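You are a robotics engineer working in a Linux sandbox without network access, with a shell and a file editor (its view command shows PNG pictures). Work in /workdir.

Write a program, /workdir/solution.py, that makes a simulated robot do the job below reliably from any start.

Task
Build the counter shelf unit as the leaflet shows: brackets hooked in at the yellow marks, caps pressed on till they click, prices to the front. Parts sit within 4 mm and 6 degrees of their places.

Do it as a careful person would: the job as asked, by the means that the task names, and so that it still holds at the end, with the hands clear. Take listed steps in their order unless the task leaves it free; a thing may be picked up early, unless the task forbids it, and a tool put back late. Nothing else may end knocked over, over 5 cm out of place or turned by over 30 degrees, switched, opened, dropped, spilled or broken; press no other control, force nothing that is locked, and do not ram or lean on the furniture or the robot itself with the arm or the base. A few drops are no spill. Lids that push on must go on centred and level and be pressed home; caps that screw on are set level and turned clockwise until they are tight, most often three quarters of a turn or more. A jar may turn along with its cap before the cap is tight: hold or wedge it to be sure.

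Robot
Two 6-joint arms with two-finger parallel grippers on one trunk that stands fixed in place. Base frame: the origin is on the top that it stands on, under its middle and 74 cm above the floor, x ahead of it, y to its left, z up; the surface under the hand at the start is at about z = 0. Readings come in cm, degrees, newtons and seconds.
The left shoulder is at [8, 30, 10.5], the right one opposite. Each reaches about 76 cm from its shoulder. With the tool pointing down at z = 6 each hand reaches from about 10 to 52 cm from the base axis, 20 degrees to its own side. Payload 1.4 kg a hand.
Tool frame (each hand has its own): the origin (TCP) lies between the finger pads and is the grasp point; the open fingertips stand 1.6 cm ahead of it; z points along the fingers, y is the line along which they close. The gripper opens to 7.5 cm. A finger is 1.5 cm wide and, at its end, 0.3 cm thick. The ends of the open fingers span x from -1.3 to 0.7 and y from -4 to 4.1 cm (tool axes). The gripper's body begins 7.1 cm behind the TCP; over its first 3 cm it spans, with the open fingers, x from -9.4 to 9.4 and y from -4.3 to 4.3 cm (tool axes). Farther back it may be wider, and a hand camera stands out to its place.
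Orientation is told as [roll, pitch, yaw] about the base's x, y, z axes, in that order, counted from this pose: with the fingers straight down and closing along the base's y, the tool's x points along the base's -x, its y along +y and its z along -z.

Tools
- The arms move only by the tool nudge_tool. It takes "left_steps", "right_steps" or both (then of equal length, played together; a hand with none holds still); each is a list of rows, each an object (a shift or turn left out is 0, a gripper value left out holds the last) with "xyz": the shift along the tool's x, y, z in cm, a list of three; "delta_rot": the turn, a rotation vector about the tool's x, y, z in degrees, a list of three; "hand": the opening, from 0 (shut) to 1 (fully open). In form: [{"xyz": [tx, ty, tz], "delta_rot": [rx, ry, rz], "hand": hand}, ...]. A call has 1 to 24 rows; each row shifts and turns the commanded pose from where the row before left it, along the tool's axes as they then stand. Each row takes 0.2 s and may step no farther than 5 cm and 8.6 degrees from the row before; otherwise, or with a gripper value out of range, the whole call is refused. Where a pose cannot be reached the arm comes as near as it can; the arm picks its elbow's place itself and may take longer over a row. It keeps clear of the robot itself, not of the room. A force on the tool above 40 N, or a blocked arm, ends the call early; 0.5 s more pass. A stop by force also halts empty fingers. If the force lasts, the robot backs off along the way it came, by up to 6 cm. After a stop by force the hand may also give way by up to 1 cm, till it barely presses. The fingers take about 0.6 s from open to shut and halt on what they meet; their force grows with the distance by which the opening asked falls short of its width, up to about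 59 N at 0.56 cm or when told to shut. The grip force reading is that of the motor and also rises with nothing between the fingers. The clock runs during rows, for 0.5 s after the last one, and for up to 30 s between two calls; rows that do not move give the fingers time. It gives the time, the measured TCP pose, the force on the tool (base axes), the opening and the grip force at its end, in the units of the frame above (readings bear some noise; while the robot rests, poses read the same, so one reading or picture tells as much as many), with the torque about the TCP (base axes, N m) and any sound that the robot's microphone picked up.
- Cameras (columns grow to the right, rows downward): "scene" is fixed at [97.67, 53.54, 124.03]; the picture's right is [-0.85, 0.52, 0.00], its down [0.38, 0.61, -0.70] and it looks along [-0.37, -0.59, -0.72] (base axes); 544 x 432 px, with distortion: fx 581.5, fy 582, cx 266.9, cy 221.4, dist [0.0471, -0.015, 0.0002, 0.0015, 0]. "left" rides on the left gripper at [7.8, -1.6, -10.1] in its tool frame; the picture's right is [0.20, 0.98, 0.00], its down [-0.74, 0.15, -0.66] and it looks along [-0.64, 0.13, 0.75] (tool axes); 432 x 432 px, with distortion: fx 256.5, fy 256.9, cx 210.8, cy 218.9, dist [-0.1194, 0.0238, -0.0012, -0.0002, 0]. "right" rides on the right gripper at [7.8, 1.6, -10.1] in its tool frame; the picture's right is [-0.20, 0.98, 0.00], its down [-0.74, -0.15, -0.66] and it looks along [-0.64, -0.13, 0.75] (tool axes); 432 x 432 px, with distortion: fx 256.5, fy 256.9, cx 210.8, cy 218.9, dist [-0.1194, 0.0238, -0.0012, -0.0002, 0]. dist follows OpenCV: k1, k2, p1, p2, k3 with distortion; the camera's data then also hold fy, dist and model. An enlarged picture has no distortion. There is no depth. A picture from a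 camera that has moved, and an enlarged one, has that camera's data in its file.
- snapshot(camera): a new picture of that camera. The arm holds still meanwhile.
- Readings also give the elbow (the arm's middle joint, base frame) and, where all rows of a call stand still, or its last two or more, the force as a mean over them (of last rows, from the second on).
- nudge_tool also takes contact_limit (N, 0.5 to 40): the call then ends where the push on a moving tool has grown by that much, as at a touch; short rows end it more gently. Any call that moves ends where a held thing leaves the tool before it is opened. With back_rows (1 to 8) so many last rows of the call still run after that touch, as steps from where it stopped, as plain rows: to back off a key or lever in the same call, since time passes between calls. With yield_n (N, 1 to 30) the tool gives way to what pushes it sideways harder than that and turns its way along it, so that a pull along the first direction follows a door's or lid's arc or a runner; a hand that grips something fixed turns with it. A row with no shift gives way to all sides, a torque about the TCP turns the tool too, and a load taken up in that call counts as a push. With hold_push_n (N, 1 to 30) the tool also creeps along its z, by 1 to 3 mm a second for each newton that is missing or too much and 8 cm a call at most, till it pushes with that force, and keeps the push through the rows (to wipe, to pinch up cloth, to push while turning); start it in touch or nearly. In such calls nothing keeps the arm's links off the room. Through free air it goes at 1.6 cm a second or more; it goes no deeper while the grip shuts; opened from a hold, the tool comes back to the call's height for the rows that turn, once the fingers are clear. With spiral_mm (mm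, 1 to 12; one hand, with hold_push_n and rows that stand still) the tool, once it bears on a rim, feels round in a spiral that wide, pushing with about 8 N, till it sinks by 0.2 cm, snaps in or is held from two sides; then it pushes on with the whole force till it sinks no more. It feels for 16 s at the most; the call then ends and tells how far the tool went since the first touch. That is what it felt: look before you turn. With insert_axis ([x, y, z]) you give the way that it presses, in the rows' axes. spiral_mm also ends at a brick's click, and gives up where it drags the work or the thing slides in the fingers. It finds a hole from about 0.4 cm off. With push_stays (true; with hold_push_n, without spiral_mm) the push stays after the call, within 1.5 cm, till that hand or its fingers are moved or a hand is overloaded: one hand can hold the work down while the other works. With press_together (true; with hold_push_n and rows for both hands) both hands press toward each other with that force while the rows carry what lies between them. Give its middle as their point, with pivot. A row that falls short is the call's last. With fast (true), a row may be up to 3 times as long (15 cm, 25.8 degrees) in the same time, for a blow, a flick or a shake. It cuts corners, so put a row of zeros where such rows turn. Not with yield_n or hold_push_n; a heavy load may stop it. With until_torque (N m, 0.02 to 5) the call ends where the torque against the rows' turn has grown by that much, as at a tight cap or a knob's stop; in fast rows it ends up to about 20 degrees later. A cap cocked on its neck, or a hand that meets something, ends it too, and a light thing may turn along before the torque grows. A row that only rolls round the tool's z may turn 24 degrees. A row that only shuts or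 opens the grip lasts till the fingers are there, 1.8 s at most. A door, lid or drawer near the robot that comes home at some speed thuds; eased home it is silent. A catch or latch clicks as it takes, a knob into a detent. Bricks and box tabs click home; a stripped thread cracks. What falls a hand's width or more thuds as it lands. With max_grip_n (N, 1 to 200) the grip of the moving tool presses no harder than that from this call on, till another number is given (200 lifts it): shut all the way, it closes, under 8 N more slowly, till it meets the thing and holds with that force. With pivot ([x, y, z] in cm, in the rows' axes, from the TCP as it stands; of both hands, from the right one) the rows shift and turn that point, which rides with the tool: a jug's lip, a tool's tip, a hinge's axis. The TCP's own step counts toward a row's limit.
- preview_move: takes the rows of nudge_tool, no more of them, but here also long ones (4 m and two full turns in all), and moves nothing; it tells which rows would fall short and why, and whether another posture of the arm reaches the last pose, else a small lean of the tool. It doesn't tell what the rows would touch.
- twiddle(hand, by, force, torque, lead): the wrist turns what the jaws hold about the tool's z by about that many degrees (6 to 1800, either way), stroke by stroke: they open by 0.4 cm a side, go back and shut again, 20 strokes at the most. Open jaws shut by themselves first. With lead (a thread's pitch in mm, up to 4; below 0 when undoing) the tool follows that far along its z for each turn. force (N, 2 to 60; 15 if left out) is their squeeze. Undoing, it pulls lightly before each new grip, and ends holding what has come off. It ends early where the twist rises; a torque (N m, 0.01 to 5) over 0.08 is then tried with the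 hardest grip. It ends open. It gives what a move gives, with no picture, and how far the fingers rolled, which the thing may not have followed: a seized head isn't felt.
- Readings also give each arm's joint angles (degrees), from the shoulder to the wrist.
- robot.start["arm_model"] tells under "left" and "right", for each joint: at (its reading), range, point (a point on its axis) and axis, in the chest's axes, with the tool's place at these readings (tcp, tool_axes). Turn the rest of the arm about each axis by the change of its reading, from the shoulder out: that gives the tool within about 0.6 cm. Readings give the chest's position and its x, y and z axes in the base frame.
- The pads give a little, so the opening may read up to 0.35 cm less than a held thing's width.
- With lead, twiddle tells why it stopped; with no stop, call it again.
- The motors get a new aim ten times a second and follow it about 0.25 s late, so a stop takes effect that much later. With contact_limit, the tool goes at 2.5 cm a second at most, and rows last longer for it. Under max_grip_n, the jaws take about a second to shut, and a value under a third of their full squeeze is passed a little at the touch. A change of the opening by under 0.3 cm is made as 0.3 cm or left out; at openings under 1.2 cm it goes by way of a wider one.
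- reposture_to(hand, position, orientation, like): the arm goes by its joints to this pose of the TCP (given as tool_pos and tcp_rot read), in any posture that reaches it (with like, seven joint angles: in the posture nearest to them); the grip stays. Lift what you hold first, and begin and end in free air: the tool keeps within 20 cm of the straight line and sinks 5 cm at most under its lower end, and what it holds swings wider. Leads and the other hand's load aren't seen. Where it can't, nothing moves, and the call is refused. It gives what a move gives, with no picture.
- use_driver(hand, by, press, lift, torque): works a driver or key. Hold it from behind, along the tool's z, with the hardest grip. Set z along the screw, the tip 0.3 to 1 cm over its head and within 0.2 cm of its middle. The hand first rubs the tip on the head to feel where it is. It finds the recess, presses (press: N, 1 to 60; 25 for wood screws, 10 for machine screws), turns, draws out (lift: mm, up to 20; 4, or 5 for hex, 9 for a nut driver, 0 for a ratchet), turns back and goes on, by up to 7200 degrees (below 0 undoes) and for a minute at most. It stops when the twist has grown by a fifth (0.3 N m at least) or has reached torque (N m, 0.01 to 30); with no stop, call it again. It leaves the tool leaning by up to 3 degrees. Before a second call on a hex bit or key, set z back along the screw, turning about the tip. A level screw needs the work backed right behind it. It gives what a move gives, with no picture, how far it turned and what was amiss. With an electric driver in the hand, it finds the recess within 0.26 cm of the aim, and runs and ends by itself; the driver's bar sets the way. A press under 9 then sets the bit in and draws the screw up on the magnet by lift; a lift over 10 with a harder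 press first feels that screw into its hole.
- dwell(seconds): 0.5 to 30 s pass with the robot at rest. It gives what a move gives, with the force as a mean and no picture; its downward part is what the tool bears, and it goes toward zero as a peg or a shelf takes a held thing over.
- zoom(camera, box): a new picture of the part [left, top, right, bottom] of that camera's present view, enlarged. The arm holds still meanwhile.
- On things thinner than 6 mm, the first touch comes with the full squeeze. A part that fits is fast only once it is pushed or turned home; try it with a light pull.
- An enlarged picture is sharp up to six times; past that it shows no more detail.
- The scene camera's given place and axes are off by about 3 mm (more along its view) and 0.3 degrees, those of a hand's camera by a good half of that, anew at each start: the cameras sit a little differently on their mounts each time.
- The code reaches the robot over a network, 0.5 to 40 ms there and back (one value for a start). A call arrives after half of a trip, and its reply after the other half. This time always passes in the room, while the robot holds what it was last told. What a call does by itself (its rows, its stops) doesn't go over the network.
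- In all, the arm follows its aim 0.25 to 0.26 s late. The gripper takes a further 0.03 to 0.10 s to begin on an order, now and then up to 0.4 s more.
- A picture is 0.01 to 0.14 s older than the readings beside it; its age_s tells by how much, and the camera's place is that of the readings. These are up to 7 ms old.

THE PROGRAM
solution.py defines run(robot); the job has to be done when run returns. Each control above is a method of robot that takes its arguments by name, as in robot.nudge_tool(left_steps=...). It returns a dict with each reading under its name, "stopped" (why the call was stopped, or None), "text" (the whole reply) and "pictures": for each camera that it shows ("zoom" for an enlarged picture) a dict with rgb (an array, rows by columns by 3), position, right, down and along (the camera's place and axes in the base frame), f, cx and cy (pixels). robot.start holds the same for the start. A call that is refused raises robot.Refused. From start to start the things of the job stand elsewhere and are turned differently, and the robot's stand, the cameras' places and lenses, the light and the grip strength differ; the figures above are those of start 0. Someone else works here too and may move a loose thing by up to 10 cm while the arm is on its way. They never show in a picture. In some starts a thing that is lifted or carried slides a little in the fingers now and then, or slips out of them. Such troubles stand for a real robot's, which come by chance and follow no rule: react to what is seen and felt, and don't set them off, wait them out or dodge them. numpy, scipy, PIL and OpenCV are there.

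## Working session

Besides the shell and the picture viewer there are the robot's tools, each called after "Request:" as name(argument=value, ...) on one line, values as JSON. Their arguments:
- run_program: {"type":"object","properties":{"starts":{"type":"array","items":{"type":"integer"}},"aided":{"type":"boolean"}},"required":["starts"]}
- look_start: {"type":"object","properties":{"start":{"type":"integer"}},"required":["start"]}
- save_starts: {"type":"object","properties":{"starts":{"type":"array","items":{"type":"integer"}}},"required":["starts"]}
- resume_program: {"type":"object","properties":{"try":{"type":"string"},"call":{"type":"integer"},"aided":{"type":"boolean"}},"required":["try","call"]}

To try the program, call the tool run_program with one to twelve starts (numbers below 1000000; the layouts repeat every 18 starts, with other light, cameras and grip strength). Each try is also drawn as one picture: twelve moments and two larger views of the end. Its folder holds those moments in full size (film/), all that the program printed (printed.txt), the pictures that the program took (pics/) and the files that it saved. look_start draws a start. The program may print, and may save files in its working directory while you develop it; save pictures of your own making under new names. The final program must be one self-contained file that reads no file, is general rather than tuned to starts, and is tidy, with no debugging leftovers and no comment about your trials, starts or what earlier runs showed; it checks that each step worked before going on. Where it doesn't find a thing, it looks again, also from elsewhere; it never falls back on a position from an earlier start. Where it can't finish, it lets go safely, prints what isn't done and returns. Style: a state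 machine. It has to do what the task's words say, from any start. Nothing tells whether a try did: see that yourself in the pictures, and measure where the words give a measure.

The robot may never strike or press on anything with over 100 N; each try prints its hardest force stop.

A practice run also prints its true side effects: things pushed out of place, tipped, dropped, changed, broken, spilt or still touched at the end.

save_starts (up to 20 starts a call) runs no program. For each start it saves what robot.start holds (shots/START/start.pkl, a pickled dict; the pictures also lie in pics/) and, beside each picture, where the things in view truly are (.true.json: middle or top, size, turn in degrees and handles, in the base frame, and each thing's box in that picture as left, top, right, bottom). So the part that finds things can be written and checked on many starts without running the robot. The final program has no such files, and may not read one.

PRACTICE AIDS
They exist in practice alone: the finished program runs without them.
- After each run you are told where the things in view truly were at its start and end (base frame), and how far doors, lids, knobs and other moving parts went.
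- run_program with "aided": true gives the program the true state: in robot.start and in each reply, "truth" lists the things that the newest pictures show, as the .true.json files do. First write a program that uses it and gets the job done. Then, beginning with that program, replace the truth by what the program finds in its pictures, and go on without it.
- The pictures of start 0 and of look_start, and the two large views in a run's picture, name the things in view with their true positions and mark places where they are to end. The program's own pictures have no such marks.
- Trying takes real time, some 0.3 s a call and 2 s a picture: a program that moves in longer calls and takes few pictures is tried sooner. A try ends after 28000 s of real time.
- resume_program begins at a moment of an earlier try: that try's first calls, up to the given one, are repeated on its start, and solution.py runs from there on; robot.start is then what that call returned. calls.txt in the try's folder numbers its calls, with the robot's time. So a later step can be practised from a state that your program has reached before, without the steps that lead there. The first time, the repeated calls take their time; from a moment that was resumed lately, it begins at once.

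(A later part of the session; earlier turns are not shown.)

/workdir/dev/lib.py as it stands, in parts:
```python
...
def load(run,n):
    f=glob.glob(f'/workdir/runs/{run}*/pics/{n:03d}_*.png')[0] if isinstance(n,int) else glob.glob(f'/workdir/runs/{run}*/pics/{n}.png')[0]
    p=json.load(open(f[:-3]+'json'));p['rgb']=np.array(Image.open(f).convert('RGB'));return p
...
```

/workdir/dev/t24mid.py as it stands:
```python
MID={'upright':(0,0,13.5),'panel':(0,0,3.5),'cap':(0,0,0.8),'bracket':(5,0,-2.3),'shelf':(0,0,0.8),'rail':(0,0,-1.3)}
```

```bash
cd /workdir && cat src/78_eyes.py src/80_hands.py
```

```text
# ---------------------------------------------------------------- finding and measuring things

REST = {'right': np.array([-15, -20, 80, 60, 0, 0.0]), 'left': np.array([40, -20, 80, 60, 0, 0.0])}
SURROUNDINGS = ('leaflet', 'pole', 'mount', 'clutter', 'wall')
STANDING = ('rack', 'base', 'tray', 'board', 'cap 1', 'cap 2')
STANCE = {'cap': (0.45, spread(0.2, 0, 0.4, 0.15))}  # height and doubt of loose parts


def corners_of(world, names):
    return np.concatenate([carry(world.pose(name), shape_of(name).bounds) for name in names])


def around(points, margin):
    return (np.reshape(points, (-1, 1, 3)) + box(*[(-margin, margin)] * 3)).reshape(-1, 3)


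class Eyes(Rig):
    """What the cameras can tell of a thing."""

    def kit(self):
        return [name for name in self.world.things() if kind_of(name) not in SURROUNDINGS]

    def lies_loose(self, name):
        return name in STEPS and self.world.parent[name] is None

    def rest(self, hand):
        if np.abs(self.world.posture(hand) - REST[hand]).max() > 6:
            self.travel(hand, REST[hand])

    def doubt_arm(self, hand, size):
        self.world.loosen(hand + ' zeros', 0.7 * size * ZEROS_SPREAD)
        self.world.loosen(hand + ' play', 2 * size * PLAY)

    def doubt_all(self, size):
        """Doubt where the scene's camera and all that it has measured stand to the arms."""
        names = [name for name in self.world.things() if self.world.parent[name] is None and name in ['leaflet'] + self.kit()]
        self.world.loosen_together(names + ['scene camera'], size * spread(0, 0.6, 1.0, 0))

    def align(self, view):
        """Fit a view to the kit. For a hand's camera, that tells where the arm truly is."""
        hand = view.camera.split()[0]
        doubts = (self.doubt_arm, [(hand, size) for size in (0, 0.3, 1)], 0.75) if hand in SIDE else ()
        return self.kit() and recognise(self.world, [view], self.kit(), (), *doubts)

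    def look(self, name, cameras, points=None, size=1.0):
        """Measure a thing anew, with those around it. It may have slid on its seat, or slid or swung between the pads."""
        world, holder = self.world, self.world.parent[name]
        points = around(corners_of(world, [name]), 1.5) if points is None else points
        views = [self.zoom(camera, points) for camera in cameras]
        others = [other for other in self.kit() if other != name]
        for other in others:
            world.loosen(other, spread(0, 0.05, 0.015, 0) * (world.parent[other] is None))

        def doubt(own, arms=0, shoved=0, slip=np.eye(4)):
            for hand in SIDE.keys() & cameras:
                self.doubt_arm(hand, arms)
            for other in self.kit():
                world.loosen(other, shoved * spread(0, 2, 0.6, 0) * (world.parent[other] is None))
            if holder in SIDE:
                world.value[name] = slip @ world.value[name]
                world.loosen(name, own * np.array([0.5, 2, 0.5, 0.2, 0.02, 0.2]), world.pose(holder) @ PAD)
            else:
                world.loosen(name, own * spread(0.3, 0.5, 0.15, 0.12 if self.lies_loose(name) else 0.03))

        slips = [at(*-length * unit(world.pose(holder)[2, :3] * (1, 0, 1))) for length in (1, 2, 3)]
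        slips += [PAD @ turn(1, sign * swing) @ inv(PAD) for swing in range(12, 97, 12) for sign in (-1, 1)]
        rounds = [(size,), (3.5,), (size, 0.3), (size, 0, 1)], [(3, 0, 0, slip) for slip in slips if holder in SIDE]
        if not any(recognise(world, views, [name], others, doubt, guesses) for guesses in rounds):
            raise Trouble(f'the {name} is not where it was thought to be')

    def watch(self, hand, points, way, distances=(14, 36)):
        """Bring a hand's camera to where it adds most to the other cameras' sight of some points, clear of the other tool's way."""
        trial, busy = copy.deepcopy(self.world), OTHER[hand]
        options = postures_to_see(trial, hand, points.mean(0), distances, 2)
        gaps = np.full(len(options), 3.0)

        def suppose(arm, q):
            trial.joints[arm] = q - trial.give(arm, q)

        def sight(camera):
            T, lens = trial.pose(camera + ' camera'), self.lens[camera]
            rays = unit(points - T[:3, 3])
            seen = ~trial.hidden(T[:3, 3], points) & lens.shows(lens.pixels(carry(inv(T), points)), 20)
            return seen[:, None, None] * (np.eye(3) - rays[:, :, None] * rays[:, None])

        def haze(q):
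            suppose(hand, q)
            return np.trace(inv(known + 0.5 * sight('scene') + sight(hand)).sum(0))

        for T in way[::-1]:
            suppose(busy, trial.arm(busy).posture(T))
            gaps = np.minimum(gaps, Space(trial, hand).clearance(options, 3))
        known = 0.15 * np.eye(3) + 0.5 * sight(busy)
        for q in sorted(options[gaps > max(gaps.max() - 0.5, 1.2)][:100], key=haze)[:3]:
            with contextlib.suppress(Trouble):
                self.travel(hand, q)
                break

    def search(self, camera, members, middle, span):
        """Search one camera's view for the first of the members, on which the others ride, and take up the best match."""
        name, best = next(iter(members)), (0, None)
        height, doubt = STANCE.get(kind_of(name), (0, spread(0, 2, 0.5, 0)))
        wide = self.zoom(camera, middle + box((-span, span), (-span, span), (0,)))
        self.align(wide)
        options = likely_poses(self.world, wide, members, [at(z=height)], middle, span, 7)
        for score, T in options:
            if score < max(0.35, 0.75 * options[0][0] * bool(best[1])):
                break
            close = self.zoom(camera, around(np.concatenate([carry(T @ home, shape_of(part).bounds) for part, home in members.items()]), 2))
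            trial = copy.deepcopy(self.world)
            for part, home in members.items():
                trial.put(part, home, spread(0.7, 0.3, 0.05, 0.02), name)
            trial.put(name, T, doubt * (1 if self.kit() else 2.5))
            share = fit(trial, [close], members)[0]
            merit = share + score / 5 + (standing_out(trial, close, name) if name in STEPS else 0)
            apart = all(norm((trial.pose(name) - trial.pose(other))[:3, 3]) > 2 for other in self.kit() if kind_of(other) == kind_of(name))
            if apart and share > (0.6 if name == 'leaflet' else 0.7) and merit > best[0]:
                best = merit, trial
        if best[1]:
            vars(self.world).update(vars(best[1]))
        return best[1] is not None

    def find(self, members, middle, span, tries=4):
        """Search with the scene's camera and, if that fails, with the nearer hand's from several sides."""
        hand = 'left' if middle[1] > 0 else 'right'
        for k in range(tries):
            if k:
                options = postures_to_see(self.world, hand, middle, (35, 60), floor=32)
                self.travel(hand, options[RNG.integers(len(options))])
            with self.world.without(members):
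                if any(self.search(camera, members, middle, span) for camera in ['scene'] + [hand] * bool(k)):
                    return True
        return False

    def find_kit(self):
        """Find whatever is not known yet. The table beyond the rack may bear other things, so the arms keep high there."""
        world, camera = self.world, self.world.pose('scene camera')
        everywhere = camera[:3, 3] - camera[:3, 2] * camera[2, 3] / camera[2, 2], 55
        for name in (*STANDING, 'leaflet'):
            members = {name: np.eye(4), **{part: T for part, (holder, T) in HOMES.items() if holder == name}}
            region = (carry(world.pose('tray'), (5, 5, 0)), 20) if name.startswith('cap') else everywhere
            if name not in world.value and not self.find(members, *region) and name != 'leaflet':
                raise Trouble(f'the {name} cannot be found')
        world.put('clutter', at(*world.pose('rack')[:2, 3] + (0, 35)), np.zeros(6))

    def hunt(self, name, views, span):
        """Search the views for a part that may lie any way up round its last place, and take up the best match."""
        world, last, trials = self.world, self.world.pose(name), []
        with world.without([name]):
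            for score, T in fallen_poses(world, views, name, last, span):
                trial = copy.deepcopy(world)
                trial.put(name, T, spread(2, 2, 0.2, 0.2))
                share = fit(trial, views, [name])[0]
                trials.append((score + share + max(standing_out(trial, view, name) for view in views) / 2, trial))
        merit, trial = max(trials, key=lambda item: item[0])
        if merit < 1.78:
            return False
        vars(world).update(vars(trial))
        world.ground(name)
        world.loosen(name, spread(2, 1, 0.1, 0.1))
        return True

    def find_part(self, name):
        """Find a part where it last was or round that place, looking from ever farther away."""
        world, middle = self.world, shape_of(name).middle
        corners, hand = corners_of(world, [name]), 'left' if world.pose(name)[1, 3] > 0 else 'right'
        for span in (8, 11, 16, 25):
            self.watch(hand, corners, [world.pose(OTHER[hand])], (18 + span, 32 + span))
            views = [self.zoom(camera, around(corners, 0.7 * span)) for camera in ('scene', hand)]
            with world.without([name]):
                for view in views:
                    self.align(view)
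            unmoved = recognise(world, views, [name], doubt=lambda: world.loosen(name, spread(1, 1, 0.1, 0.1)), need=0.88)
            if unmoved or self.hunt(name, views, span):
                if name.startswith('rail') and any(is_turned_over(world, view, name) for view in views):
                    world.put(name, world.pose(name) @ at(*middle) @ turn(1, 180) @ at(*-middle), spread(2, 1, 0.1, 0.1))
                return True
        return False

    def take_stock(self):
        """Check that the things that stand on the table are where they were, and search round about for those that are not."""
        world = self.world
        view = self.zoom('scene', corners_of(world, self.kit()))
        for name in [name for name in self.kit() if name in STANDING and world.parent[name] is None]:
            members = {part: inv(world.pose(name)) @ world.pose(part) for part in [name] + world.riders(name)}
            if is_missing(world, view, members):
                self.find(members, world.pose(name)[:3, 3], 14, tries=1)


# ---------------------------------------------------------------- handling things

MATES = {'upright': box((-1.3, 1.3), (-1.4, 1.4), (0,)), 'panel': box((0,), (-10, 10), (0,)), 'cap': box((0,), (0,), (0,)),
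         'bracket': box((-1,), (0,), (-0.5, -3.5)), 'shelf': box((-4, 4), (-11, 11), (0,)), 'rail': box((0,), (-11, 11), (-2.6,))}
EFFORTS = ((0.4, 0.2), (0.6, 0.35), (0.7, 0.5), (1.5, 0.3), (3, 0.3))  # newtons of push, and width of feeling round
DRAG = {'base': 13, 'rack': 4}
RELIEF = {'base': 11 * UP, 'rack': 0 * UP}  # the hand bears part of the heavy base's weight


class Hands(Eyes):
    """What the hands can do with a thing."""

    def __init__(self, robot):
        super().__init__(robot)
        self.tried, self.failed = [], []  # hand and grasp: the latest one, and those that led to trouble

    def distrust(self, hand, grasps):
        """How much each of the grasps is like those that have led to trouble."""
        marks = np.array([(0, 0, 0, 1), (8, 0, -10, 1)]).T
        return sum(np.exp(-(((grasps - grasp) @ marks) ** 2).sum((1, 2)) / 30) for other, grasp in self.failed if other == hand)

    def move_to(self, hand, T):
        self.travel(hand, self.world.arm(hand).posture(T))

    def set_fingers(self, hand, opening):
        """Open or shut the empty fingers, where they meet nothing."""
        world = self.world
        if abs(opening - world.opening[hand]) > 0.25:
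            if min(Space(world, hand, width).gap(world.posture(hand)) for width in np.linspace(world.opening[hand], opening, 5)) < 1:
                self.rest(hand)
            self.grip(hand, opening)

    def reach(self, hand, name, grasp, opening=None):
        """Bring the fingers to a thing, looking at it on the way. They keep to the side that has more room."""
        world, self.tried = self.world, [(hand, grasp)]
        self.set_fingers(hand, GRASPS[kind_of(name)].opening(grasp) if opening is None else opening)
        aims = grasp @ np.array([at(y=side) for side in (0, -0.25, 0.25)])
        aim = aims[Space(world, hand, ignore=[name]).gap(world.arm(hand).posture(world.pose(name) @ aims), 0.7).argmax()]
        approach = inv(world.pose(name)) @ way_out(world, hand, world.pose(name) @ aim)
        self.move_to(hand, world.pose(name) @ approach)
        self.look(name, [hand, 'scene'], size=0.7)
        self.settle(hand, world.pose(name) @ between(aim, approach, 0.5), within=0.12)
        self.look(name, [hand], size=0.7)
        self.settle(hand, world.pose(name) @ between(aim, approach, 0.5), within=0.2)
        for shake in (0, 1, 1):
            self.glide(hand, world.pose(name) @ aim, 0.25 - 0.22 * shake, shake=shake)
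            if norm((world.pose(hand) - world.pose(name) @ aim)[:3, 3]) < 0.3 + 0.3 * shake:
                return
        raise Trouble(f'the {hand} fingers do not get to the {name}')

    def holds(self, hand, name, grasp):
        width = GRASPS[kind_of(name)].width(grasp)
        return max(width - 0.4, 0.1) < self.world.opening[hand] < width + 0.3

    def take_hold(self, hand, name, grasp):
        self.grip(hand, 0)
        if not self.holds(hand, name, grasp):
            raise Trouble(f'the {hand} hand did not get the {name}')

    def let_go(self, hand):
        """Stop pushing, open and draw back."""
        self.relax(hand)
        self.grip(hand, min(1.3 * self.world.opening[hand] + 1.3, 7.5))
        self.glide(hand, way_out(self.world, hand, self.world.pose(hand)))

    def slide(self, hand, name, way):
        """Slide a thing over the table through these poses, pushing as hard as its friction turns out to need."""
        world, shape, drag = self.world, shape_of(name), DRAG[name]
        hold, feet = inv(world.pose(name)) @ world.pose(hand), shape.bounds[::2]
        for goal in way:
            for _ in range(6):
                moves = carry(goal, feet) - carry(world.pose(name), feet)
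                if norm(moves).max() < 1.0:
                    break
                push = np.mean([force_at(foot, drag * unit(move)) for foot, move in zip(carry(goal, feet), moves)], 0)
                self.glide(hand, goal @ hold, push=push + force_at((goal @ hold @ PAD)[:3, 3], RELIEF[name]))
                T = flat(world.pose(hand) @ inv(hold))
                world.value[name] = at(*((world.pose(hand) - T @ hold) @ PAD)[:2, 3]) @ T
                lag = ((carry(goal, feet) - carry(world.pose(name), feet)) * unit(moves)).sum(1).mean()
                drag = np.clip(drag + 1.5 * lag, 1, DRAG[name] + 10)
            else:
                raise Trouble(f'the {name} does not slide')
        world.loosen(name, spread(0, 2, 0.5, 0))

    def slider(self, name, way, poses, opening=5):
        """The hand and grasp that take a thing farthest along a way, and how many of its poses they reach."""
        world, options = self.world, []
        moving = [name] + world.riders(name)
        forces = DRAG[name] * unit(np.diff([T[:3, 3] for T in way], axis=0)) + RELIEF[name]
        for hand in SIDE:
            arm, body = world.arm(hand), Space(world, hand, opening, self.kit() + ['leaflet'], alone=True, floor=-10)
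            body.arm = RECKONED[hand]  # the robot refuses orders that would take it into itself
            room = Space(world, hand, opening, moving, alone=True).room((np.array(way)[:, None] @ poses)[:, :, None])
            room[0] = Space(world, hand, 1.4 * opening, [name], alone=True).room(way[0] @ poses[:, None])
            plain, orders, harder = (np.array([strained(arm, T @ poses, size * force) for T, force in zip(way, [forces[0], *forces])])
                                     for size in (0, 1, 1.5))
            room[0] = np.minimum(room[0], body.gap(plain[0]) + 0.4)
            strain = np.abs(orders - plain).max(-1)
            fine = np.minimum.accumulate((room > 0.4) & (strain < MOST_STRAIN) & [body.clearance(q) > 0.3 for q in orders])
            room = np.minimum(room, [body.gap(q) + 1 for q in harder]) + RNG.uniform(0, 0.5, len(poses))
            merit = fine.sum(0) * 0.6 ** self.distrust(hand, poses) + ((0.4 * room - 0.1 * strain) * fine).sum(0) / fine.sum(0).clip(1)
            options.append((merit.max(), hand, poses[merit.argmax()], fine.sum(0)[merit.argmax()]))
        _, hand, grasp, count = max(options)
        if count < 2:
            raise Trouble(f'no hand can slide the {name}')
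        self.rest(OTHER[hand])
        return hand, grasp, count

    def tool_way(self, name):
        return way_of(self.world, name) @ inv(self.world.value[name])

    def misses(self, name, goal):
        """How far each of a part's mating points is from where it would be at the goal."""
        mates = MATES[kind_of(name)]
        return carry(goal, mates) - carry(self.world.pose(name), mates)

    def feel(self, name, goal, direction, force, width):
        """Push the held part on while it circles round the goal, outward and back in, so that it finds a gap or comes unstuck."""
        hand, hold = self.world.parent[name], inv(self.world.value[name])
        mates = carry(goal, MATES[kind_of(name)])
        middle, k = mates.mean(0), np.arange(1, 21)
        sides = np.c_[np.cos(0.9 * k), np.sin(0.9 * k)] @ [goal[:3, 1], np.cross(direction, goal[:3, 1])] * np.sin(k * np.pi / 20)[:, None]
        twists = 2.5 * width * norm(sides) * np.sin(1.45 * k)
        poses = [at(*middle) @ screw(np.r_[twist * direction, width * side]) @ at(*-middle) @ goal @ hold for twist, side in zip(twists, sides)]
        pushes = [force_at(middle, force * (direction + 0.5 * side)) for side in sides]
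        self.follow(hand, self.world.arm(hand).posture(np.array(poses)), pushes, 0.5)

    def advance(self, name, start, end):
        """Work the held part along a straight leg of its way, with more effort where it sticks."""
        world = self.world
        hand, hold = world.parent[name], inv(world.value[name])
        length, direction, level, stuck = norm((end - start)[:3, 3]), unit((end - start)[:3, 3]), 0, False
        levers = np.cross(carry(inv(hold @ PAD), MATES[kind_of(name)]), direction @ (end @ hold)[:3, :3])[:, 1]

        def short():
            return (self.misses(name, end) @ direction).max()

        for _ in range(40):
            before = short()
            if before < 0.2 + 0.06 * (level + stuck) or level == len(EFFORTS):
                break
            stride = 0.15 if stuck else np.clip(length - before - 1, 0.45, 3)
            goal = at(*-direction * max(before - stride, 0)) @ end
            if stuck:
                force, width = EFFORTS[level]
                self.feel(name, goal, direction, min(force, GRIP_TORQUE / max(np.abs(levers).max(), 1)), width)
                stuck, level = before - short() < 0.13, (level + 1) * (before - short() < 0.25)
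            else:
                self.glide(hand, goal @ hold, 0.08, shake=1.0)
                stuck = before - short() < max(0.7 * min(stride, before) - 0.15, 0.15)
                level *= stuck

    def set_down(self, hand, name, origin):
        """Put a held part back where it came from or, failing that, on a free part of the table."""
        world = self.world
        spots = [at(*RNG.uniform((15, -60), (40, 30)), -shape_of(name).low[2]) @ turn(2, RNG.uniform(0, 360)) for _ in range(2000)]
        ways = np.array([[at(z=z) @ T @ inv(world.value[name]) for z in (LIFT[kind_of(name)], 0.1)] for T in [origin] + spots])
        room = Space(world, hand, ignore=[name]).room(ways)
        room = np.r_[10 * room[0], np.minimum(room[1:], Space(world, hand, floor=-2).room(ways[1:]))]
        if room.max() > 0.1:
            self.move_to(hand, ways[room.argmax(), 0])
            self.settle(hand, ways[room.argmax(), 0])
            self.advance(name, *ways[room.argmax()] @ world.value[name])
        world.put(name, world.pose(name), spread(1, 1, 0.1, 0.1))
        self.let_go(hand)
```

```bash
cd /workdir && tail -45 runs/071_start1013/calls.txt | cut -c1-220 && cat dev/aid.py && cat dev/drops.py && cat sol
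```

```text
1276 2058.6 s zoom
1277 2060.5 s reposture_to
1278 2063.8 s nudge_tool
1279 2063.9 s zoom
1280 2063.9 s zoom
1281 2064.4 s zoom
1282 2095.2 s reposture_to
1283 2098.6 s nudge_tool
1284 2098.6 s zoom
1285 2100.4 s reposture_to
1286 2103.9 s nudge_tool
1287 2104.0 s zoom
1288 2104.0 s zoom
1289 2104.5 s zoom
1290 2135.2 s reposture_to
1291 2138.6 s nudge_tool
1292 2138.6 s zoom
1293 2140.3 s reposture_to
1294 2143.3 s nudge_tool
1295 2143.3 s zoom
1296 2143.4 s zoom
1297 2143.7 s zoom
1298 2174.4 s reposture_to
1299 2177.4 s nudge_tool
1300 2177.4 s zoom
1301 2179.4 s reposture_to
1302 2182.6 s nudge_tool
1303 2182.6 s zoom
1304 2182.7 s zoom
1305 2183.1 s zoom
1306 2213.8 s reposture_to
1307 2217.0 s nudge_tool
1308 2217.0 s zoom
1309 2218.9 s reposture_to
1310 2222.5 s nudge_tool
1311 2222.5 s zoom
1312 2222.6 s zoom
1313 2224.3 s nudge_tool
1314 2226.6 s nudge_tool
1315 2227.4 s reposture_to
1316 2230.9 s nudge_tool
1317 2232.3 s nudge_tool
1318 2234.7 s nudge_tool
1319 2235.4 s reposture_to
1320 2236.8 s nudge_tool
# development only: a world from the true places
from lib import *
KIND={'shelf unit base':'base','slotted upright':'upright','back panel':'panel','shelf bracket':'bracket','small shelf':'shelf','price rail':'rail','post cap':'cap'}
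def truth_things(start):
    out=[]
    for c in ('scene','left','right'):
        for t in json.load(open(f'/workdir/shots/{start%18}/pics/000_{c}.true.json'))['things']:
            if t['name'] in KIND and not any(u['centre']==t['centre'] for u in out): out.append(t)
    return out
LEAF=[(-1.7,1.9,-1.6),(0,.7,-.5),(-3.3,-1.9,-.7),(1.4,-.5,-.1),(1,-.8,-1.1),(1.1,-1.8,-.2),(-1,2,-3.5),(-1.1,.3,1.2),(3.2,-.6,-1),(1.1,-1.6,1.4),(-2.5,2,-1.9),(-1.3,.6,.3),(-2.6,2.5,4),(-3.1,1.9,-6.7),(-1,-1.1,-2.6),(-1.6,2.9,2.5),(-3,.4,-.5),(-4.3,-1.9,-5.4)]
def from_truth(w,start):
    T={}
    for t in truth_things(start): T.setdefault(KIND[t['name']],[]).append(at(*t['centre'][:2])@turn(2,t['yaw']-90))
    for k in T: T[k].sort(key=lambda M:-M[1,3])
    w.put('base',T['base'][0],spread(0,.3,.05,0))
    w.put('rack',T['panel'][-1]@turn(2,-90)@at(0,9),spread(0,.3,.1,0))
    w.put('tray',T['bracket'][-1]@at(-5,11.35),spread(0,.3,.1,0))
    w.put('board',T['shelf'][0]@at(-6.2),spread(0,.3,.1,0))
    for n,(par,H) in HOMES.items(): w.put(n,H,spread(1,.3,.05,.02),par)
    for k,M in enumerate((T.get('cap',[])*2)[:2]): w.put(f'cap {k+1}',M@at(z=.5),spread(0,0,.1,0))
    K=w.pose('rack')@at(-8.7,-26.6);K=at(*K[:2,3])
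    for n,M in dict(leaflet=K@at(-9.5,-36)@at(*LEAF[start%18][:2])@turn(2,LEAF[start%18][2]),pole=at(),clutter=K@at(10,62),wall=at(),**{'mount '+h:flat(RECKONED[h].foot) for h in SIDE}).items(): w.put(n,M,np.zeros(6))
MID={'base':(0,0,2.55),'upright':(0,0,13.5),'panel':(0,0,3.5),'cap':(0,0,0.8),'bracket':(5,0,-2.3),'shelf':(0,0,0.8),'rail':(0,0,-1.3),'rack':(0,.07,2)}
KIND['panel and post holder']='rack'
def upgrade(w):
    for h in SIDE:
        if h+' foot' not in w.value:
            w.put(h+' foot',RECKONED[h].foot,np.zeros(6));e=w.value.pop(h+' error');s=w.slot.pop(h+' error').start
            w.value[h+' zeros'],w.value[h+' bend']=e[:6],e[6:];w.slot[h+' zeros'],w.slot[h+' bend']=slice(s,s+6),slice(s+6,s+14)
    return w
def kit(w): return [n for n in w.things() if kind_of(n) not in ('leaflet','pole','clutter','wall','mount')]
def lookq(rig,h,space,tgt,dist,rng,n=3000,margin=7,clear=4):
    d=unit(rng.normal(size=(n,3)));d[:,2]=np.abs(d[:,2]);eye=tgt+d*dist
    x=unit(np.cross(d,rng.normal(size=(n,3))));T=np.tile(np.eye(4),(n,1,1));T[:,:3,0]=x;T[:,:3,2]=-d;T[:,:3,1]=np.cross(-d,x);T[:,:3,3]=eye
    q=posture(T@turn(0,-20)@inv(HAND_CAMERA[h]),h);q=q[joint_margin(q)>margin][:200]
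    if len(q): q=q[space.clearance(q,clear)>=clear]
    return q
def which(robot):
    p=robot.start['pictures']['scene']['position']
    return min(range(18),key=lambda s:norm(p-pickle.load(open(f'/workdir/shots/{s}/start.pkl','rb'))['pictures']['scene']['position']))
def world(st):
    s=pickle.load(open(f'/workdir/shots/{st}/start.pkl','rb'));w=Rig(type('R',(),{'start':s})).world;from_truth(w,st);return w
def poly(name,T):
    s=shape_of(name);return carry(T,[(s.low[0],s.low[1],0),(s.high[0],s.low[1],0),(s.high[0],s.high[1],0),(s.low[0],s.high[1],0)])[:,:2]
def draw(w,name='',s=3,way=()):
    im=np.full((75*s,120*s,3),255,np.uint8)
    px=lambda P:np.c_[(25-P[:,1])*s,(65-P[:,0])*s].astype(np.int32)
    for T in way: cv2.polylines(im,[px(poly('base',T))],True,(200,200,255),1,cv2.LINE_AA)
    for n in w.things():
        if n not in('wall','clutter'): cv2.polylines(im,[px(poly(n,w.pose(n)))],True,(0,0,200) if n=='base' else (0,0,0),1,cv2.LINE_AA)
    cv2.fillPoly(im,[px(carry(w.pose('base'),[(-7.5,-12.4,0),(-4.9,-12.4,0),(-4.9,12.4,0),(-7.5,12.4,0)]))],(0,0,200));cv2.putText(im,name,(5,15),0,.45,(200,0,0))
    return im
def xyy(T): return '(%.1f %.1f %.1f)'%(T[0,3],T[1,3],yaw_of(T))
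def wrench(rig,h): return np.r_[rig.reply[h+'_contact_force'],rig.reply[h+'_ft_torque']]
def why(w,h,T,opening,ignore=()):
    s=Space(w,h,opening,ignore,alone=True);q=s.arm.posture(T);c,r=place_balls(s.balls,s.arm.links(q))
    lab=[(k,tuple(b[:3].round(1).tolist())) for k,B in s.balls.items() for b in B]
    o=sorted((round(float((d:=shape_of(n).distance(carry(inv(w.pose(n)),c))-r).min()),2),n,lab[d.argmin()]) for n in w.things() if n not in ignore and w.parent[n]!=h)
    return q.round(),round(float(joint_margin(q))),o[:2]
def built(st,upto,site=None):
    S={}
    for c in 'abcd': S.update(pickle.load(open(f'/workdir/tmp/site{c}.pkl','rb')))
    w=world(st);site=S[st][0] if site is None else site;sh=shifts_needed(w,site[None])[0];w.value['base']=site
    for (n,d),s in zip(ASIDE.items(),sh): w.value[n]=w.value[n]@at(*np.multiply(d,min(s,4)))
    for name in STEPS:
        if name==upto: break
        w.value[name],w.parent[name]=way_of(w,name)[-1],None
    return w
# development: drop parts from the lift and record views
from har import *
def drops(job,names,seed=0):
    w=job.world;rng=np.random.default_rng(seed)
    for name in names:
        try:
            G=GRASPS[kind_of(name)]
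            c,hand,k=min((c.min(),h,c.argmin()) for h in SIDE for c in [cramp(room_to_pick(w,h,name)[0])+.3*G.flaw+rng.uniform(0,.2,len(G.flaw))])
            if np.isinf(c): print('no grasp',name);continue
            grasp=G.poses[k];job.rest(OTHER[hand]);grasp=room_to_pick(w,hand,name,grasp[None])[1][0]@grasp
            job.reach(hand,name,grasp);job.take_hold(hand,name,grasp);origin=w.pose(name)
            w.put(name,inv(grasp),np.zeros(6),hand);h=LIFT[kind_of(name)]*rng.uniform(.8,1.4)
            job.glide(hand,at(*rng.normal(size=2)*.2,h)@w.pose(hand),.15,shake=1.)
            w.put(name,w.pose(name),np.zeros(6));last=w.pose(name);job.grip(hand,w.opening[hand]+1.3)
            job.glide(hand,at(z=3)@w.pose(hand));w.put(name,origin,np.zeros(6));job.rest(hand)
            val=w.value.pop(name);mid=carry(origin,shape_of(name).middle);rec=[]
            for k in range(2):
                opts=postures_to_see(w,hand,mid*(1,1,0),(30,45),floor=20);job.travel(hand,opts[rng.integers(len(opts))])
                R=norm(shape_of(name).high-shape_of(name).low)/2+8;P=mid*(1,1,0)+box((-R,R),(-R,R),(0,8))
                views=[job.zoom(c,P) for c in('scene',hand)]
                for v in views: job.align(v)
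                rec.append((copy.deepcopy(w),views))
                for v in views: v.image=None
            T=[t for t in job.robot.truth[job.robot.n-1] if KIND.get(t['name'])==kind_of(name) and 'centre' in t]
            T=[t for t in T if all(norm(carry(w.pose(n),MID[kind_of(n)])-t['centre'])>.6 for n in w.things() if kind_of(n)==kind_of(name))]
            print('Drop',job.robot.n,name,'h%.1f'%h,mid.round(1),[(t['centre'],t.get('yaw'),t.get('tilt')) for t in T])
            pickle.dump(dict(name=name,origin=origin,last=last,rec=rec,truth=T),open('d%04d.pkl'%job.robot.n,'wb'))
            w.value[name]=val
        except Trouble as t:
            print('Trouble',name,t)
            for h in SIDE:
                with contextlib.suppress(Trouble): job.let_go(h)
def slips(names,seed=0,high=(.8,1.5)):
    """emulate a slip-out in the lift, once for each named part"""
    left=list(names);g0=Rig.settle;rng=np.random.default_rng(seed)
    def settle(s,hand,T,*a,**k):
        if sys._getframe(1).f_code.co_name=='pick' and s.todo[0] in left:
            n=s.todo[0];left.remove(n);h=LIFT[kind_of(n)]*(rng.uniform(*high)-1);s.glide(hand,at(*rng.normal(size=2)*.3,h)@T)
            s.grip(hand,s.world.opening[hand]+1.3)
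            if kind_of(n)!='upright': s.grip(hand,0)
            raise Trouble('emulated slip %.1f'%h)
        return g0(s,hand,T,*a,**k)
    Rig.settle=settle
def tumbles(names=None,p=1.,seed=None):
    """emulate a slip-out while carrying, once for each named part"""
    d0=Rig.drive;S={}
    def drive(s,hand,path,*a,**k):
        if sys._getframe(1).f_code.co_name=='travel' and s.world.riders(hand):
            if not S: S['rng']=np.random.default_rng(int(1e4*abs(s.world.pose('rack')[0,3])) if seed is None else seed);S['left']=[n for n in names or STEPS if S['rng'].random()<p];print('will drop',S['left'])
            if s.todo[0] in S['left']:
                S['left'].remove(s.todo[0]);P=[s.world.posture(hand),*path]
                fine=np.concatenate([np.linspace(a,b,int(np.abs(b-a).max())+2) for a,b in zip(P,P[1:])]);f=S['rng'].uniform(.1,1)
                d0(s,hand,fine[1:int(f*len(fine))+2],*a,**k);n=s.todo[0];T=s.world.pose(n)
                s.grip(hand,s.world.opening[hand]+1.3)
                if kind_of(n)!='upright': s.grip(hand,0)
                raise Trouble('emulated slip at %s'%carry(T,shape_of(n).middle).round())
        return d0(s,hand,path,*a,**k)
    Rig.drive=drive
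def backpass(job):
    w=job.world;G=GRASPS['shelf'];n='shelf 2';job.todo[:]=[n]
    k=(cramp(room_to_pick(w,'right',n)[0])+G.flaw).argmin();g=G.poses[k];job.reach('right',n,g);job.take_hold('right',n,g);job.origin=w.pose(n)
    w.put(n,inv(g),np.zeros(6),'right');job.glide('right',at(z=4)@w.pose('right'),.15,shake=1.)
    for rep in range(4):
        h=w.parent[n];job.look(n,[h,'scene']);print('hold',unscrew(w.value[n]@g).round(1))
        c=passing_costs(G,h,inv(w.value[n])[None],G.poses)[0]+G.flaw+RNG.uniform(0,.1,len(G.flaw))+9*((G.rows[:,3]==0) if h=='right' else (G.rows[:,3]!=0)|(G.rows[:,4]!=90)|(G.rows[:,5]<30))
        for i,k in enumerate(np.argsort(c)[:12]):
            m=meeting_pose(w,n,G.poses[k])
            if m is not None: break
        print('meeting',i,c[k].round(2),None if m is None else (m[:3,3].round(),m[2,:3].round(1)));g=G.poses[k];job.meeting=m,g
        try: job.hand_over()
        except Trouble as t: print('Trouble',t);job.recover()
#!/bin/bash
# usage: sol 'options' ['extra code']
cat > /workdir/solution.py <<F
import sys;sys.path.insert(0,'/workdir/dev')
from har import *
$2
def run(robot):
    sys.stdout=open('log.txt','w',1)
    go(robot,$1)
F
python -c "import runpy;runpy.run_path(\"/workdir/solution.py\")"
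```

View /workdir/runs/071_start1013/film.png

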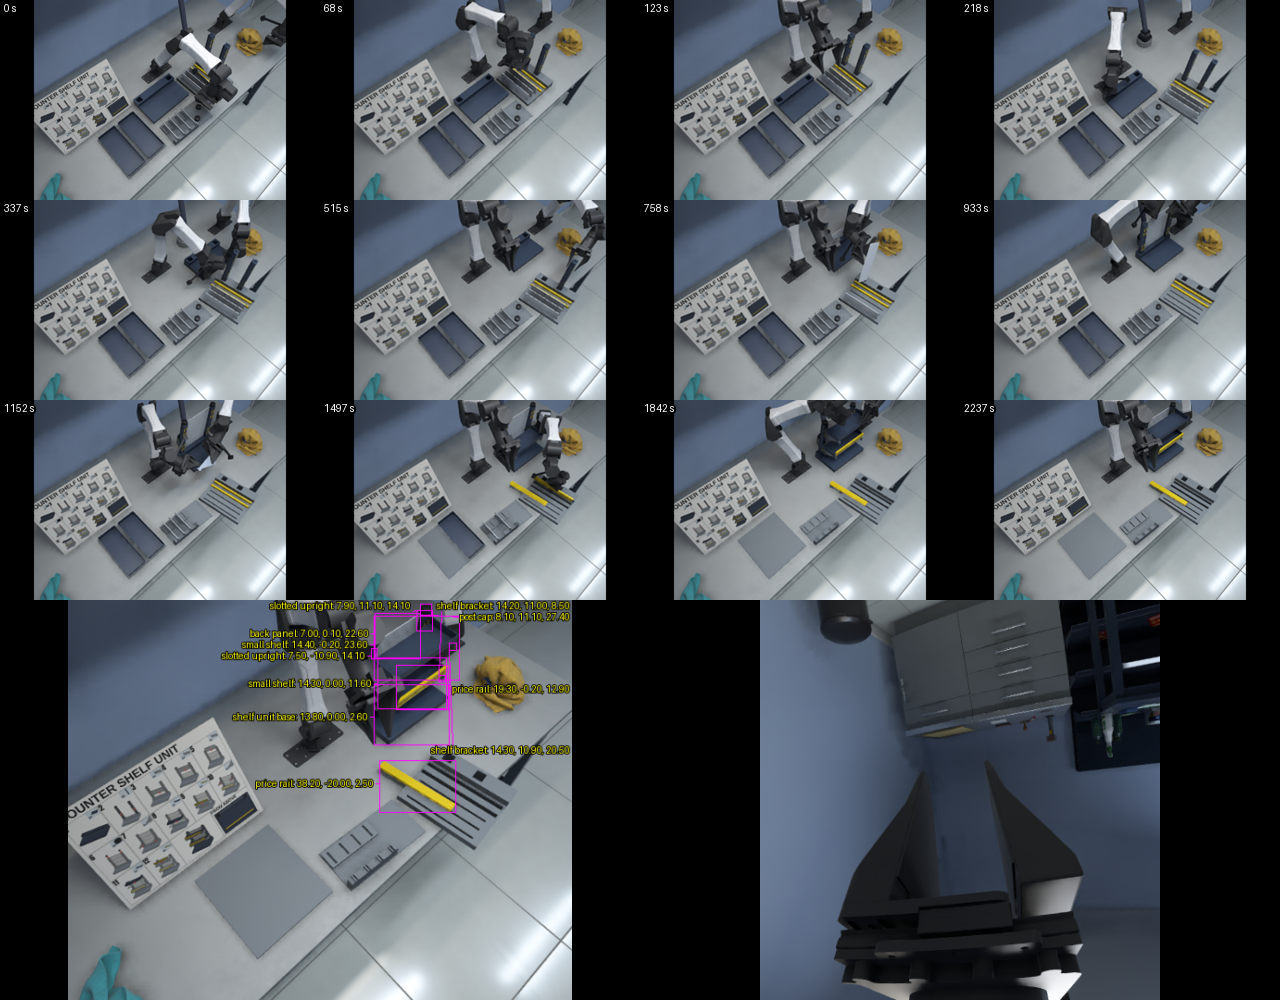

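```bash
cd /workdir && for d in runs/0[56]*; do s=${d##*start}; if [ $((s % 18)) -eq 5 ]; then echo $d $(ls $d/c*.pkl 2>/dev/null | wc -l); fi; done; cat src/72_pass.py src/50_plan.py
```

```text
runs/056_start113 143
runs/057_start131 140
runs/062_start131 1
runs/064_start149 136
runs/067_start167 138
runs/069_start185 129


# ---------------------------------------------------------------- passing a part from hand to hand

PASSING_COST = 0.3


def cramp(room):
    """The cost of working with so little room."""
    return np.where(room > 0.1, np.exp(-2 * np.maximum(room, 0)), np.inf)


def passing_costs(grasps, hand, own, others):
    """The cost of passing a part from each of this hand's grasps to each of the other hand's."""
    mine, theirs = ([place_balls({0: hand_balls(h, grasps.opening(T))}, [T]) for T in poses]
                    for h, poses in ((hand, own), (OTHER[hand], others)))
    centres, radii = map(np.concatenate, zip(*mine))
    gaps = [((cdist(centres, balls[0]) - balls[1]).min(1) - radii).reshape(len(own), -1).min(1) for balls in theirs]
    return cramp(np.array(gaps).T - 0.3) + PASSING_COST


class Outlook:
    """For each hand and grasp, the cost of bringing a part to its seat with up to two passes between the hands."""

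    def __init__(self, world, name, breadth):
        self.grasps = GRASPS[kind_of(name)]
        self.costs = {hand: cramp(room_to_fit(world, hand, name)[0]) + self.grasps.flaw for hand in SIDE}
        for _ in range(2):
            self.costs = {hand: np.minimum(costs, self.passes(hand, self.grasps.poses, breadth)[1].min(1) + self.grasps.flaw)
                          for hand, costs in self.costs.items()}

    def passes(self, hand, own, count):
        """The other hand's best grasps, and the cost of going on by them from each of these."""
        best = np.argsort(self.costs[OTHER[hand]] + RNG.uniform(0, 0.3, len(self.grasps.poses)))[:count]
        turns = self.grasps.turns[:2]
        others = np.concatenate(turns[:, None] @ self.grasps.poses[best])
        return others, passing_costs(self.grasps, hand, own, others) + np.tile(self.costs[OTHER[hand]][best], len(turns))


def meeting_pose(world, name, grasp):
    """A pose of the held part, in free air, at which the other hand can take it by that grasp, or None."""
    giver, grasps, count = world.parent[name], GRASPS[kind_of(name)], 40000
    poses, middles = random_turns(count), RNG.uniform((20, -25, 14), (50, 25, 50), (count, 3))
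    poses[:, :3, 3] = middles - poses[:, :3, :3] @ shape_of(name).middle
    holds = {giver: inv(world.value[name]), OTHER[giver]: grasp}
    ways = {hand: poses[:, None] @ np.array([T, T @ at(z=-5)]) for hand, T in holds.items()}
    postures = {hand: world.arm(hand).posture(way) for hand, way in ways.items()}
    ease = np.min([joint_margin(q).min(1) for q in postures.values()], 0)
    best = np.argsort(0.2 * middles[:, 2] + 0.5 * np.maximum(middles[:, 0], table_front(world) - 14) - np.minimum(ease, 20))[:200]
    room = np.min([Space(world, hand, grasps.opening(holds[hand]), [name] * (hand != giver), alone=True).room(way[best], 4)
                   for hand, way in ways.items()], 0)
    for k in best[room > max(room.max() - 1, 1.5)]:
        (a, a_radii), (b, b_radii) = (
            place_balls(arm_balls(hand, grasps.opening(holds[hand])), world.arm(hand).links(q[k, 0])) for hand, q in postures.items())
        both = a_radii[:, None] + b_radii
        if (cdist(a, b) - both - 1.5 * (both > 5)).min() > 0.3:
            return poses[k]
    return None


# ---------------------------------------------------------------- keeping clear

CORNERS = {1: 1.4, 2: 0.8, 3: 0.3}  # how far the links' corners stand out of their balls


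def fill_with_balls(shape, T):
    """Balls that fill a held shape, in the pose T from the tool, with room for it to sway."""
    balls = []
    for low, high in shape.blocks:
        radius = (high - low).min() / 2
        rows = [np.linspace(a + radius, b - radius, int((b - a - 2 * radius) / 1.8 + 1.99)) for a, b in zip(low, high)]
        balls += [(*centre, radius + 0.04 * norm(centre)) for centre in carry(T, box(*rows))]
    return np.array(balls)


def table_front(world):
    """How far ahead the table is known to go."""
    return carry(world.pose('tray'), SHAPES['tray'].bounds)[:, 0].max()


class Space:
    """The room as one arm meets it, with what that hand carries. Alone, it meets only the other arm's shoulder."""

    def __init__(self, world, hand, opening=None, ignore=(), alone=False, floor=0):
        self.arm, self.floor = world.arm(hand), floor
        self.balls = arm_balls(hand, world.opening[hand] if opening is None else opening)
        self.balls[6][:, 3] -= (1 - norm(self.balls[6][:, :3]) / 10).clip(0, 0.8)  # the fingertips need less room
        names = [name for name in world.things() if name not in ignore]
        load = [fill_with_balls(shape_of(name), world.value[name]) for name in names if world.parent[name] == hand]
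        self.balls[6] = np.concatenate([self.balls[6]] + load)
        self.corners = np.concatenate([np.full(len(balls), CORNERS.get(link, 0)) for link, balls in self.balls.items()])
        self.things = [(shape_of(name), world.pose(name)) for name in names if world.parent[name] != hand]
        centres, radii = world.balls(OTHER[hand])
        self.other = (centres[:1], radii[:1] + 2) if alone else (centres, radii + (radii > 2))

    def gap(self, q, enough=2.5):
        """The least gap, up to enough, for each of the postures."""
        centres, radii = place_balls(self.balls, self.arm.links(np.atleast_2d(q)))
        upper, gripper = len(self.balls[1]), len(self.balls[6])
        own = norm(centres[:, :upper:2, None] - centres[:, None, -gripper:]) - radii[:upper:2, None] - radii[-gripper:]
        radii = radii + self.corners
        gaps = np.minimum(centres[..., 2] - radii - self.floor, enough)
        lows, highs = np.moveaxis(centres, 2, 0) - radii - enough, np.moveaxis(centres, 2, 0) + radii + enough

        def close_to(points, margin=0):
            return np.nonzero(((lows < points.max(0)[:, None, None] + margin) & (highs > points.min(0)[:, None, None] - margin)).all(0))

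        for shape, T in self.things:
            near = close_to(carry(T, shape.extent))
            if len(near[0]):
                gaps[near] = np.minimum(gaps[near], shape.distance(carry(inv(T), centres[near])) - radii[near[1]])
        near = close_to(self.other[0], self.other[1].max())
        if len(near[0]):
            gaps[near] = np.minimum(gaps[near], (cdist(centres[near], self.other[0]) - self.other[1]).min(1) - radii[near[1]])
        gaps[:, :upper] = 3 * gaps[:, :upper] + 1  # the upper arm strays least
        return np.minimum(gaps[:, 2:].min(1), own.min((1, 2)) - 0.5)

    def clearance(self, q, enough=2.5):
        """The same, where three degrees to a joint's limit count as a cm."""
        return np.minimum(self.gap(q, enough), joint_margin(q) / 3)

    def room(self, ways, enough=2.5):
        """The least clearance along each of the ways; a way is a row of tool poses."""
        q = self.arm.posture(ways)
        gaps = np.minimum(joint_margin(q).min(-1) / 3, enough)
        for k in range(q.shape[-2]):
            live = gaps > 0
            if live.any():
                gaps[live] = np.minimum(gaps[live], self.clearance(q[live][:, k], enough))
        return gaps

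    def route(self, start, goal, wanted, front=np.inf):
        """Postures from start to goal with straight, clear ways between them, or None. The tool keeps behind the front."""
        ends = np.array([start, goal])
        front = max(front, self.arm.tool(ends)[:, 0, 3].max() + 4)
        at_ends = self.clearance(ends) - 0.15

        def advance(a, b):
            way = np.linspace(a, b, int(np.abs(b - a).max() / 2) + 2)
            need = np.minimum((at_ends + 0.04 * np.abs(way[:, None] - ends).max(2)).min(1), wanted)
            need[self.arm.tool(way)[:, 0, 3] > front] = np.inf
            for k in range(0, len(way), 16):
                blocked = np.flatnonzero(self.clearance(way[k:k + 16], wanted) < need[k:k + 16])
                if len(blocked):
                    return way[max(k + blocked[0] - 2, 0)], False
            return b, True

        if advance(start, goal)[1]:
            return [start, goal]
        trees = [[(start, None)], [(goal, None)]]
        for attempt in range(1200):
            aim = (ends[attempt // 2 % 2] + RNG.normal(size=6) * RNG.choice([10, 25, 50])).clip(LOW + 6, HIGH - 6)
            for tree in trees[::1 if attempt % 2 else -1]:
                node = min(tree, key=lambda n: norm(n[0] - aim))
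                aim, arrived = advance(node[0], aim)
                if not arrived and norm(aim - node[0]) < 1:
                    break
                tree.append((aim, node))
            if arrived:
                break
        else:
            return None
        path = []
        for node in (trees[1][-1][1], trees[0][-1]):
            while node:
                path.append(node[0])
                node = node[1]
            path.reverse()
        for _ in range(60):
            if len(path) < 3:
                break
            i, j = sorted(RNG.choice(len(path) - 1, 2, replace=False))
            a, b = (path[k] + RNG.random() * (path[k + 1] - path[k]) for k in (i, j))
            if advance(a, b)[1]:
                path[i + 1:j + 1] = [a, b]
        return path


def way_out(world, hand, T, length=5.0, towards=None):
    """The end of the clearest short way from the tool pose T, best of all one that leaves nothing between the fingers."""
    steps = RNG.normal(size=(160, 6)) * np.repeat([(0, 0, 0, 1, 0, 1), (0, 12, 0, 1, 0, 1), (0, 0, 0, 1, 0.4, 1), (6, 8, 6, 1, 0.5, 1)], 40, 0)
    wish = -UP if towards is None else towards @ T[:3, :3]
    steps[0] = 0
    steps[:, 3:] = length * unit(steps[:, 3:] + wish)
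    ways = np.array([[T @ screw(share * step) for share in np.linspace(0.1, 1, 8)] for step in steps])
    q = world.arm(hand).posture(ways)
    gaps, margins = Space(world, hand).gap(q.reshape(-1, 6)).reshape(len(q), -1), joint_margin(q)
    merits = gaps.min(1) + 0.5 * gaps.clip(None, 0.7).mean(1) + 0.3 * Space(world, hand, 0).gap(q[:, -1])
    merits += 0.5 * margins.clip(None, 1).mean(1) + 0.03 * margins[:, -1].clip(None, 6)
    merits -= 2 * np.maximum(np.abs(steps[:, 4]) - 0.25 * world.opening[hand], 0)  # the fingers have little slack sideways
    return ways[np.argmax(merits + 0.1 * unit(steps[:, 3:]) @ wish - 0.005 * norm(steps[:, :3])), -1]


def postures_to_see(world, hand, target, distances, room=3.3, floor=0):
    """Free postures in which the hand's camera has the target in view between these distances."""
    count = 80000
    cameras = random_turns(count)
    seen = unit(RNG.uniform((-0.5, -0.55, 1), (0.5, -0.15, 1), (count, 3))) * RNG.uniform(*distances, (count, 1))
    cameras[:, :3, 3] = target - np.einsum('nij,nj->ni', cameras[:, :3, :3], seen)
    q = world.arm(hand).posture(cameras @ inv(HAND_CAMERA[hand]))
    q = q[np.argsort(-np.minimum(joint_margin(q), 100 - np.abs(q[:, 0])).clip(None, 12))[:600]]
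    gaps = Space(world, hand).clearance(q, 4) + np.minimum(world.arm(hand).tool(q)[:, 2, 3] - floor, 0)
    return q[gaps > min(gaps.max() - 0.7, room)]
```

```bash
cd /workdir && ls runs/071_start1013/pics | grep png | sort -n | tail -8; python - <<'E'
from PIL import Image
import glob
fs=sorted(glob.glob('/workdir/runs/071_start1013/pics/*.png'),key=lambda f:int(f.split('/')[-1].split('_')[0]))[-3:]
ims=[Image.open(f) for f in fs];W=sum(i.width for i in ims);H=max(i.height for i in ims)
o=Image.new('RGB',(W,H));x=0
for i in ims:o.paste(i,(x,0));x+=i.width
o.save('/workdir/tmp/a.png');print(fs,o.size)
E
```

```text
1365_zoom.png
1369_zoom.png
1372_zoom.png
1373_zoom.png
1374_zoom.png
1377_zoom.png
1380_zoom.png
1381_zoom.png
['/workdir/runs/071_start1013/pics/1377_zoom.png', '/workdir/runs/071_start1013/pics/1380_zoom.png', '/workdir/runs/071_start1013/pics/1381_zoom.png'] (1520, 435)
```

View /workdir/tmp/a.png

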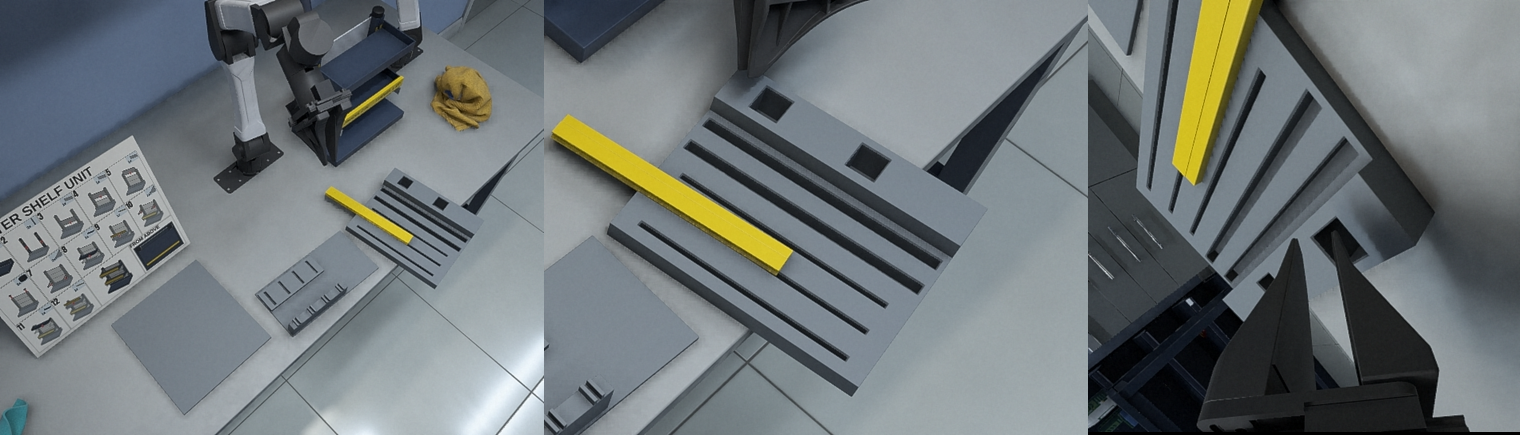

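```bash
cd /workdir && ls runs/069_start185/c*.pkl | xargs -n1 basename | sort -t c -k2 -n | tail -14; python - <<'E'
import json
print(json.load(open('/workdir/runs/071_start1013/pics/1380_zoom.json')))
E
cat dev/rec.py
```

```text
c1030_116_handover.pkl
c1043_117_bring.pkl
c1045_118_offer.pkl
c1060_119_enter.pkl
c1066_120_seat.pkl
c1075_121_release.pkl
c1077_122_inspect.pkl
c1080_123_pick.pkl
c1097_124_bring.pkl
c1099_125_handover.pkl
c1103_126_recover.pkl
c1110_127_pick.pkl
c1131_128_recover.pkl
c1155_129_giveup.pkl
{'position': [70.1, -87.33, 108.59], 'right': [0.6707, 0.7417, 0.0], 'down': [0.6398, -0.5786, -0.5059], 'along': [-0.3752, 0.3393, -0.8626], 'f': 1420.4, 'cx': -194.9, 'cy': 253.9, 'age_s': 0.058}
from t22 import *
from t24mid import MID
MID['base']=(0,0,2.55)
_P={}
def pics(run):
    if run not in _P:
        calls=[int(l.split()[0]) for l in open(f'/workdir/runs/{run}/calls.txt') if l.split()[-1] in('zoom','snapshot')]
        fs=sorted((f for f in glob.glob(f'/workdir/runs/{run}/pics/*.png') if '/000_' not in f),key=lambda f:int(f.split('/')[-1].split('_')[0]))
        assert len(calls)==len(fs),(len(calls),len(fs));_P[run]=dict(zip(calls,fs))
    return _P[run]
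def view(run,call,cam):
    f=pics(run)[call];p=json.load(open(f[:-3]+'json'));p['rgb']=np.array(Image.open(f).convert('RGB'));v=View(cam+' camera',p);v.given=campose(p);return v
def looks(run):
    for f in sorted(glob.glob(f'/workdir/runs/{run}/l[0-9]*.pkl')):
        d=pickle.load(open(f,'rb'));d['w'].cov=d['w'].cov.astype(float);upgrade(d['w']);yield d
def to_truth(w,truth):
    for root in [n for n in kit(w) if w.parent[n] is None]:
        A,B,Y=[],[],[]
        for n in [root]+w.riders(root):
            T=[t for t in truth if KIND.get(t['name'])==kind_of(n)]
            if T:
                p=carry(w.pose(n),MID[kind_of(n)]);t=min(T,key=lambda t:norm(t['centre']-p))
                if norm(t['centre']-p)<1.7: A.append(p[0]+1j*p[1]);B.append(t['centre'][0]+1j*t['centre'][1]);Y.append((t['yaw']-yaw_of(w.pose(n))+45)%90-45)
        if not A: w.value.pop(root) if not w.riders(root) else None;continue
        A,B=np.array(A),np.array(B);a=np.angle(((B-B.mean())*(A-A.mean()).conj()).sum()+30*np.exp(1j*np.radians(Y[0])))
        w.value[root]=at(B.mean().real,B.mean().imag)@turn(2,np.degrees(a))@at(-A.mean().real,-A.mean().imag)@w.value[root]
```

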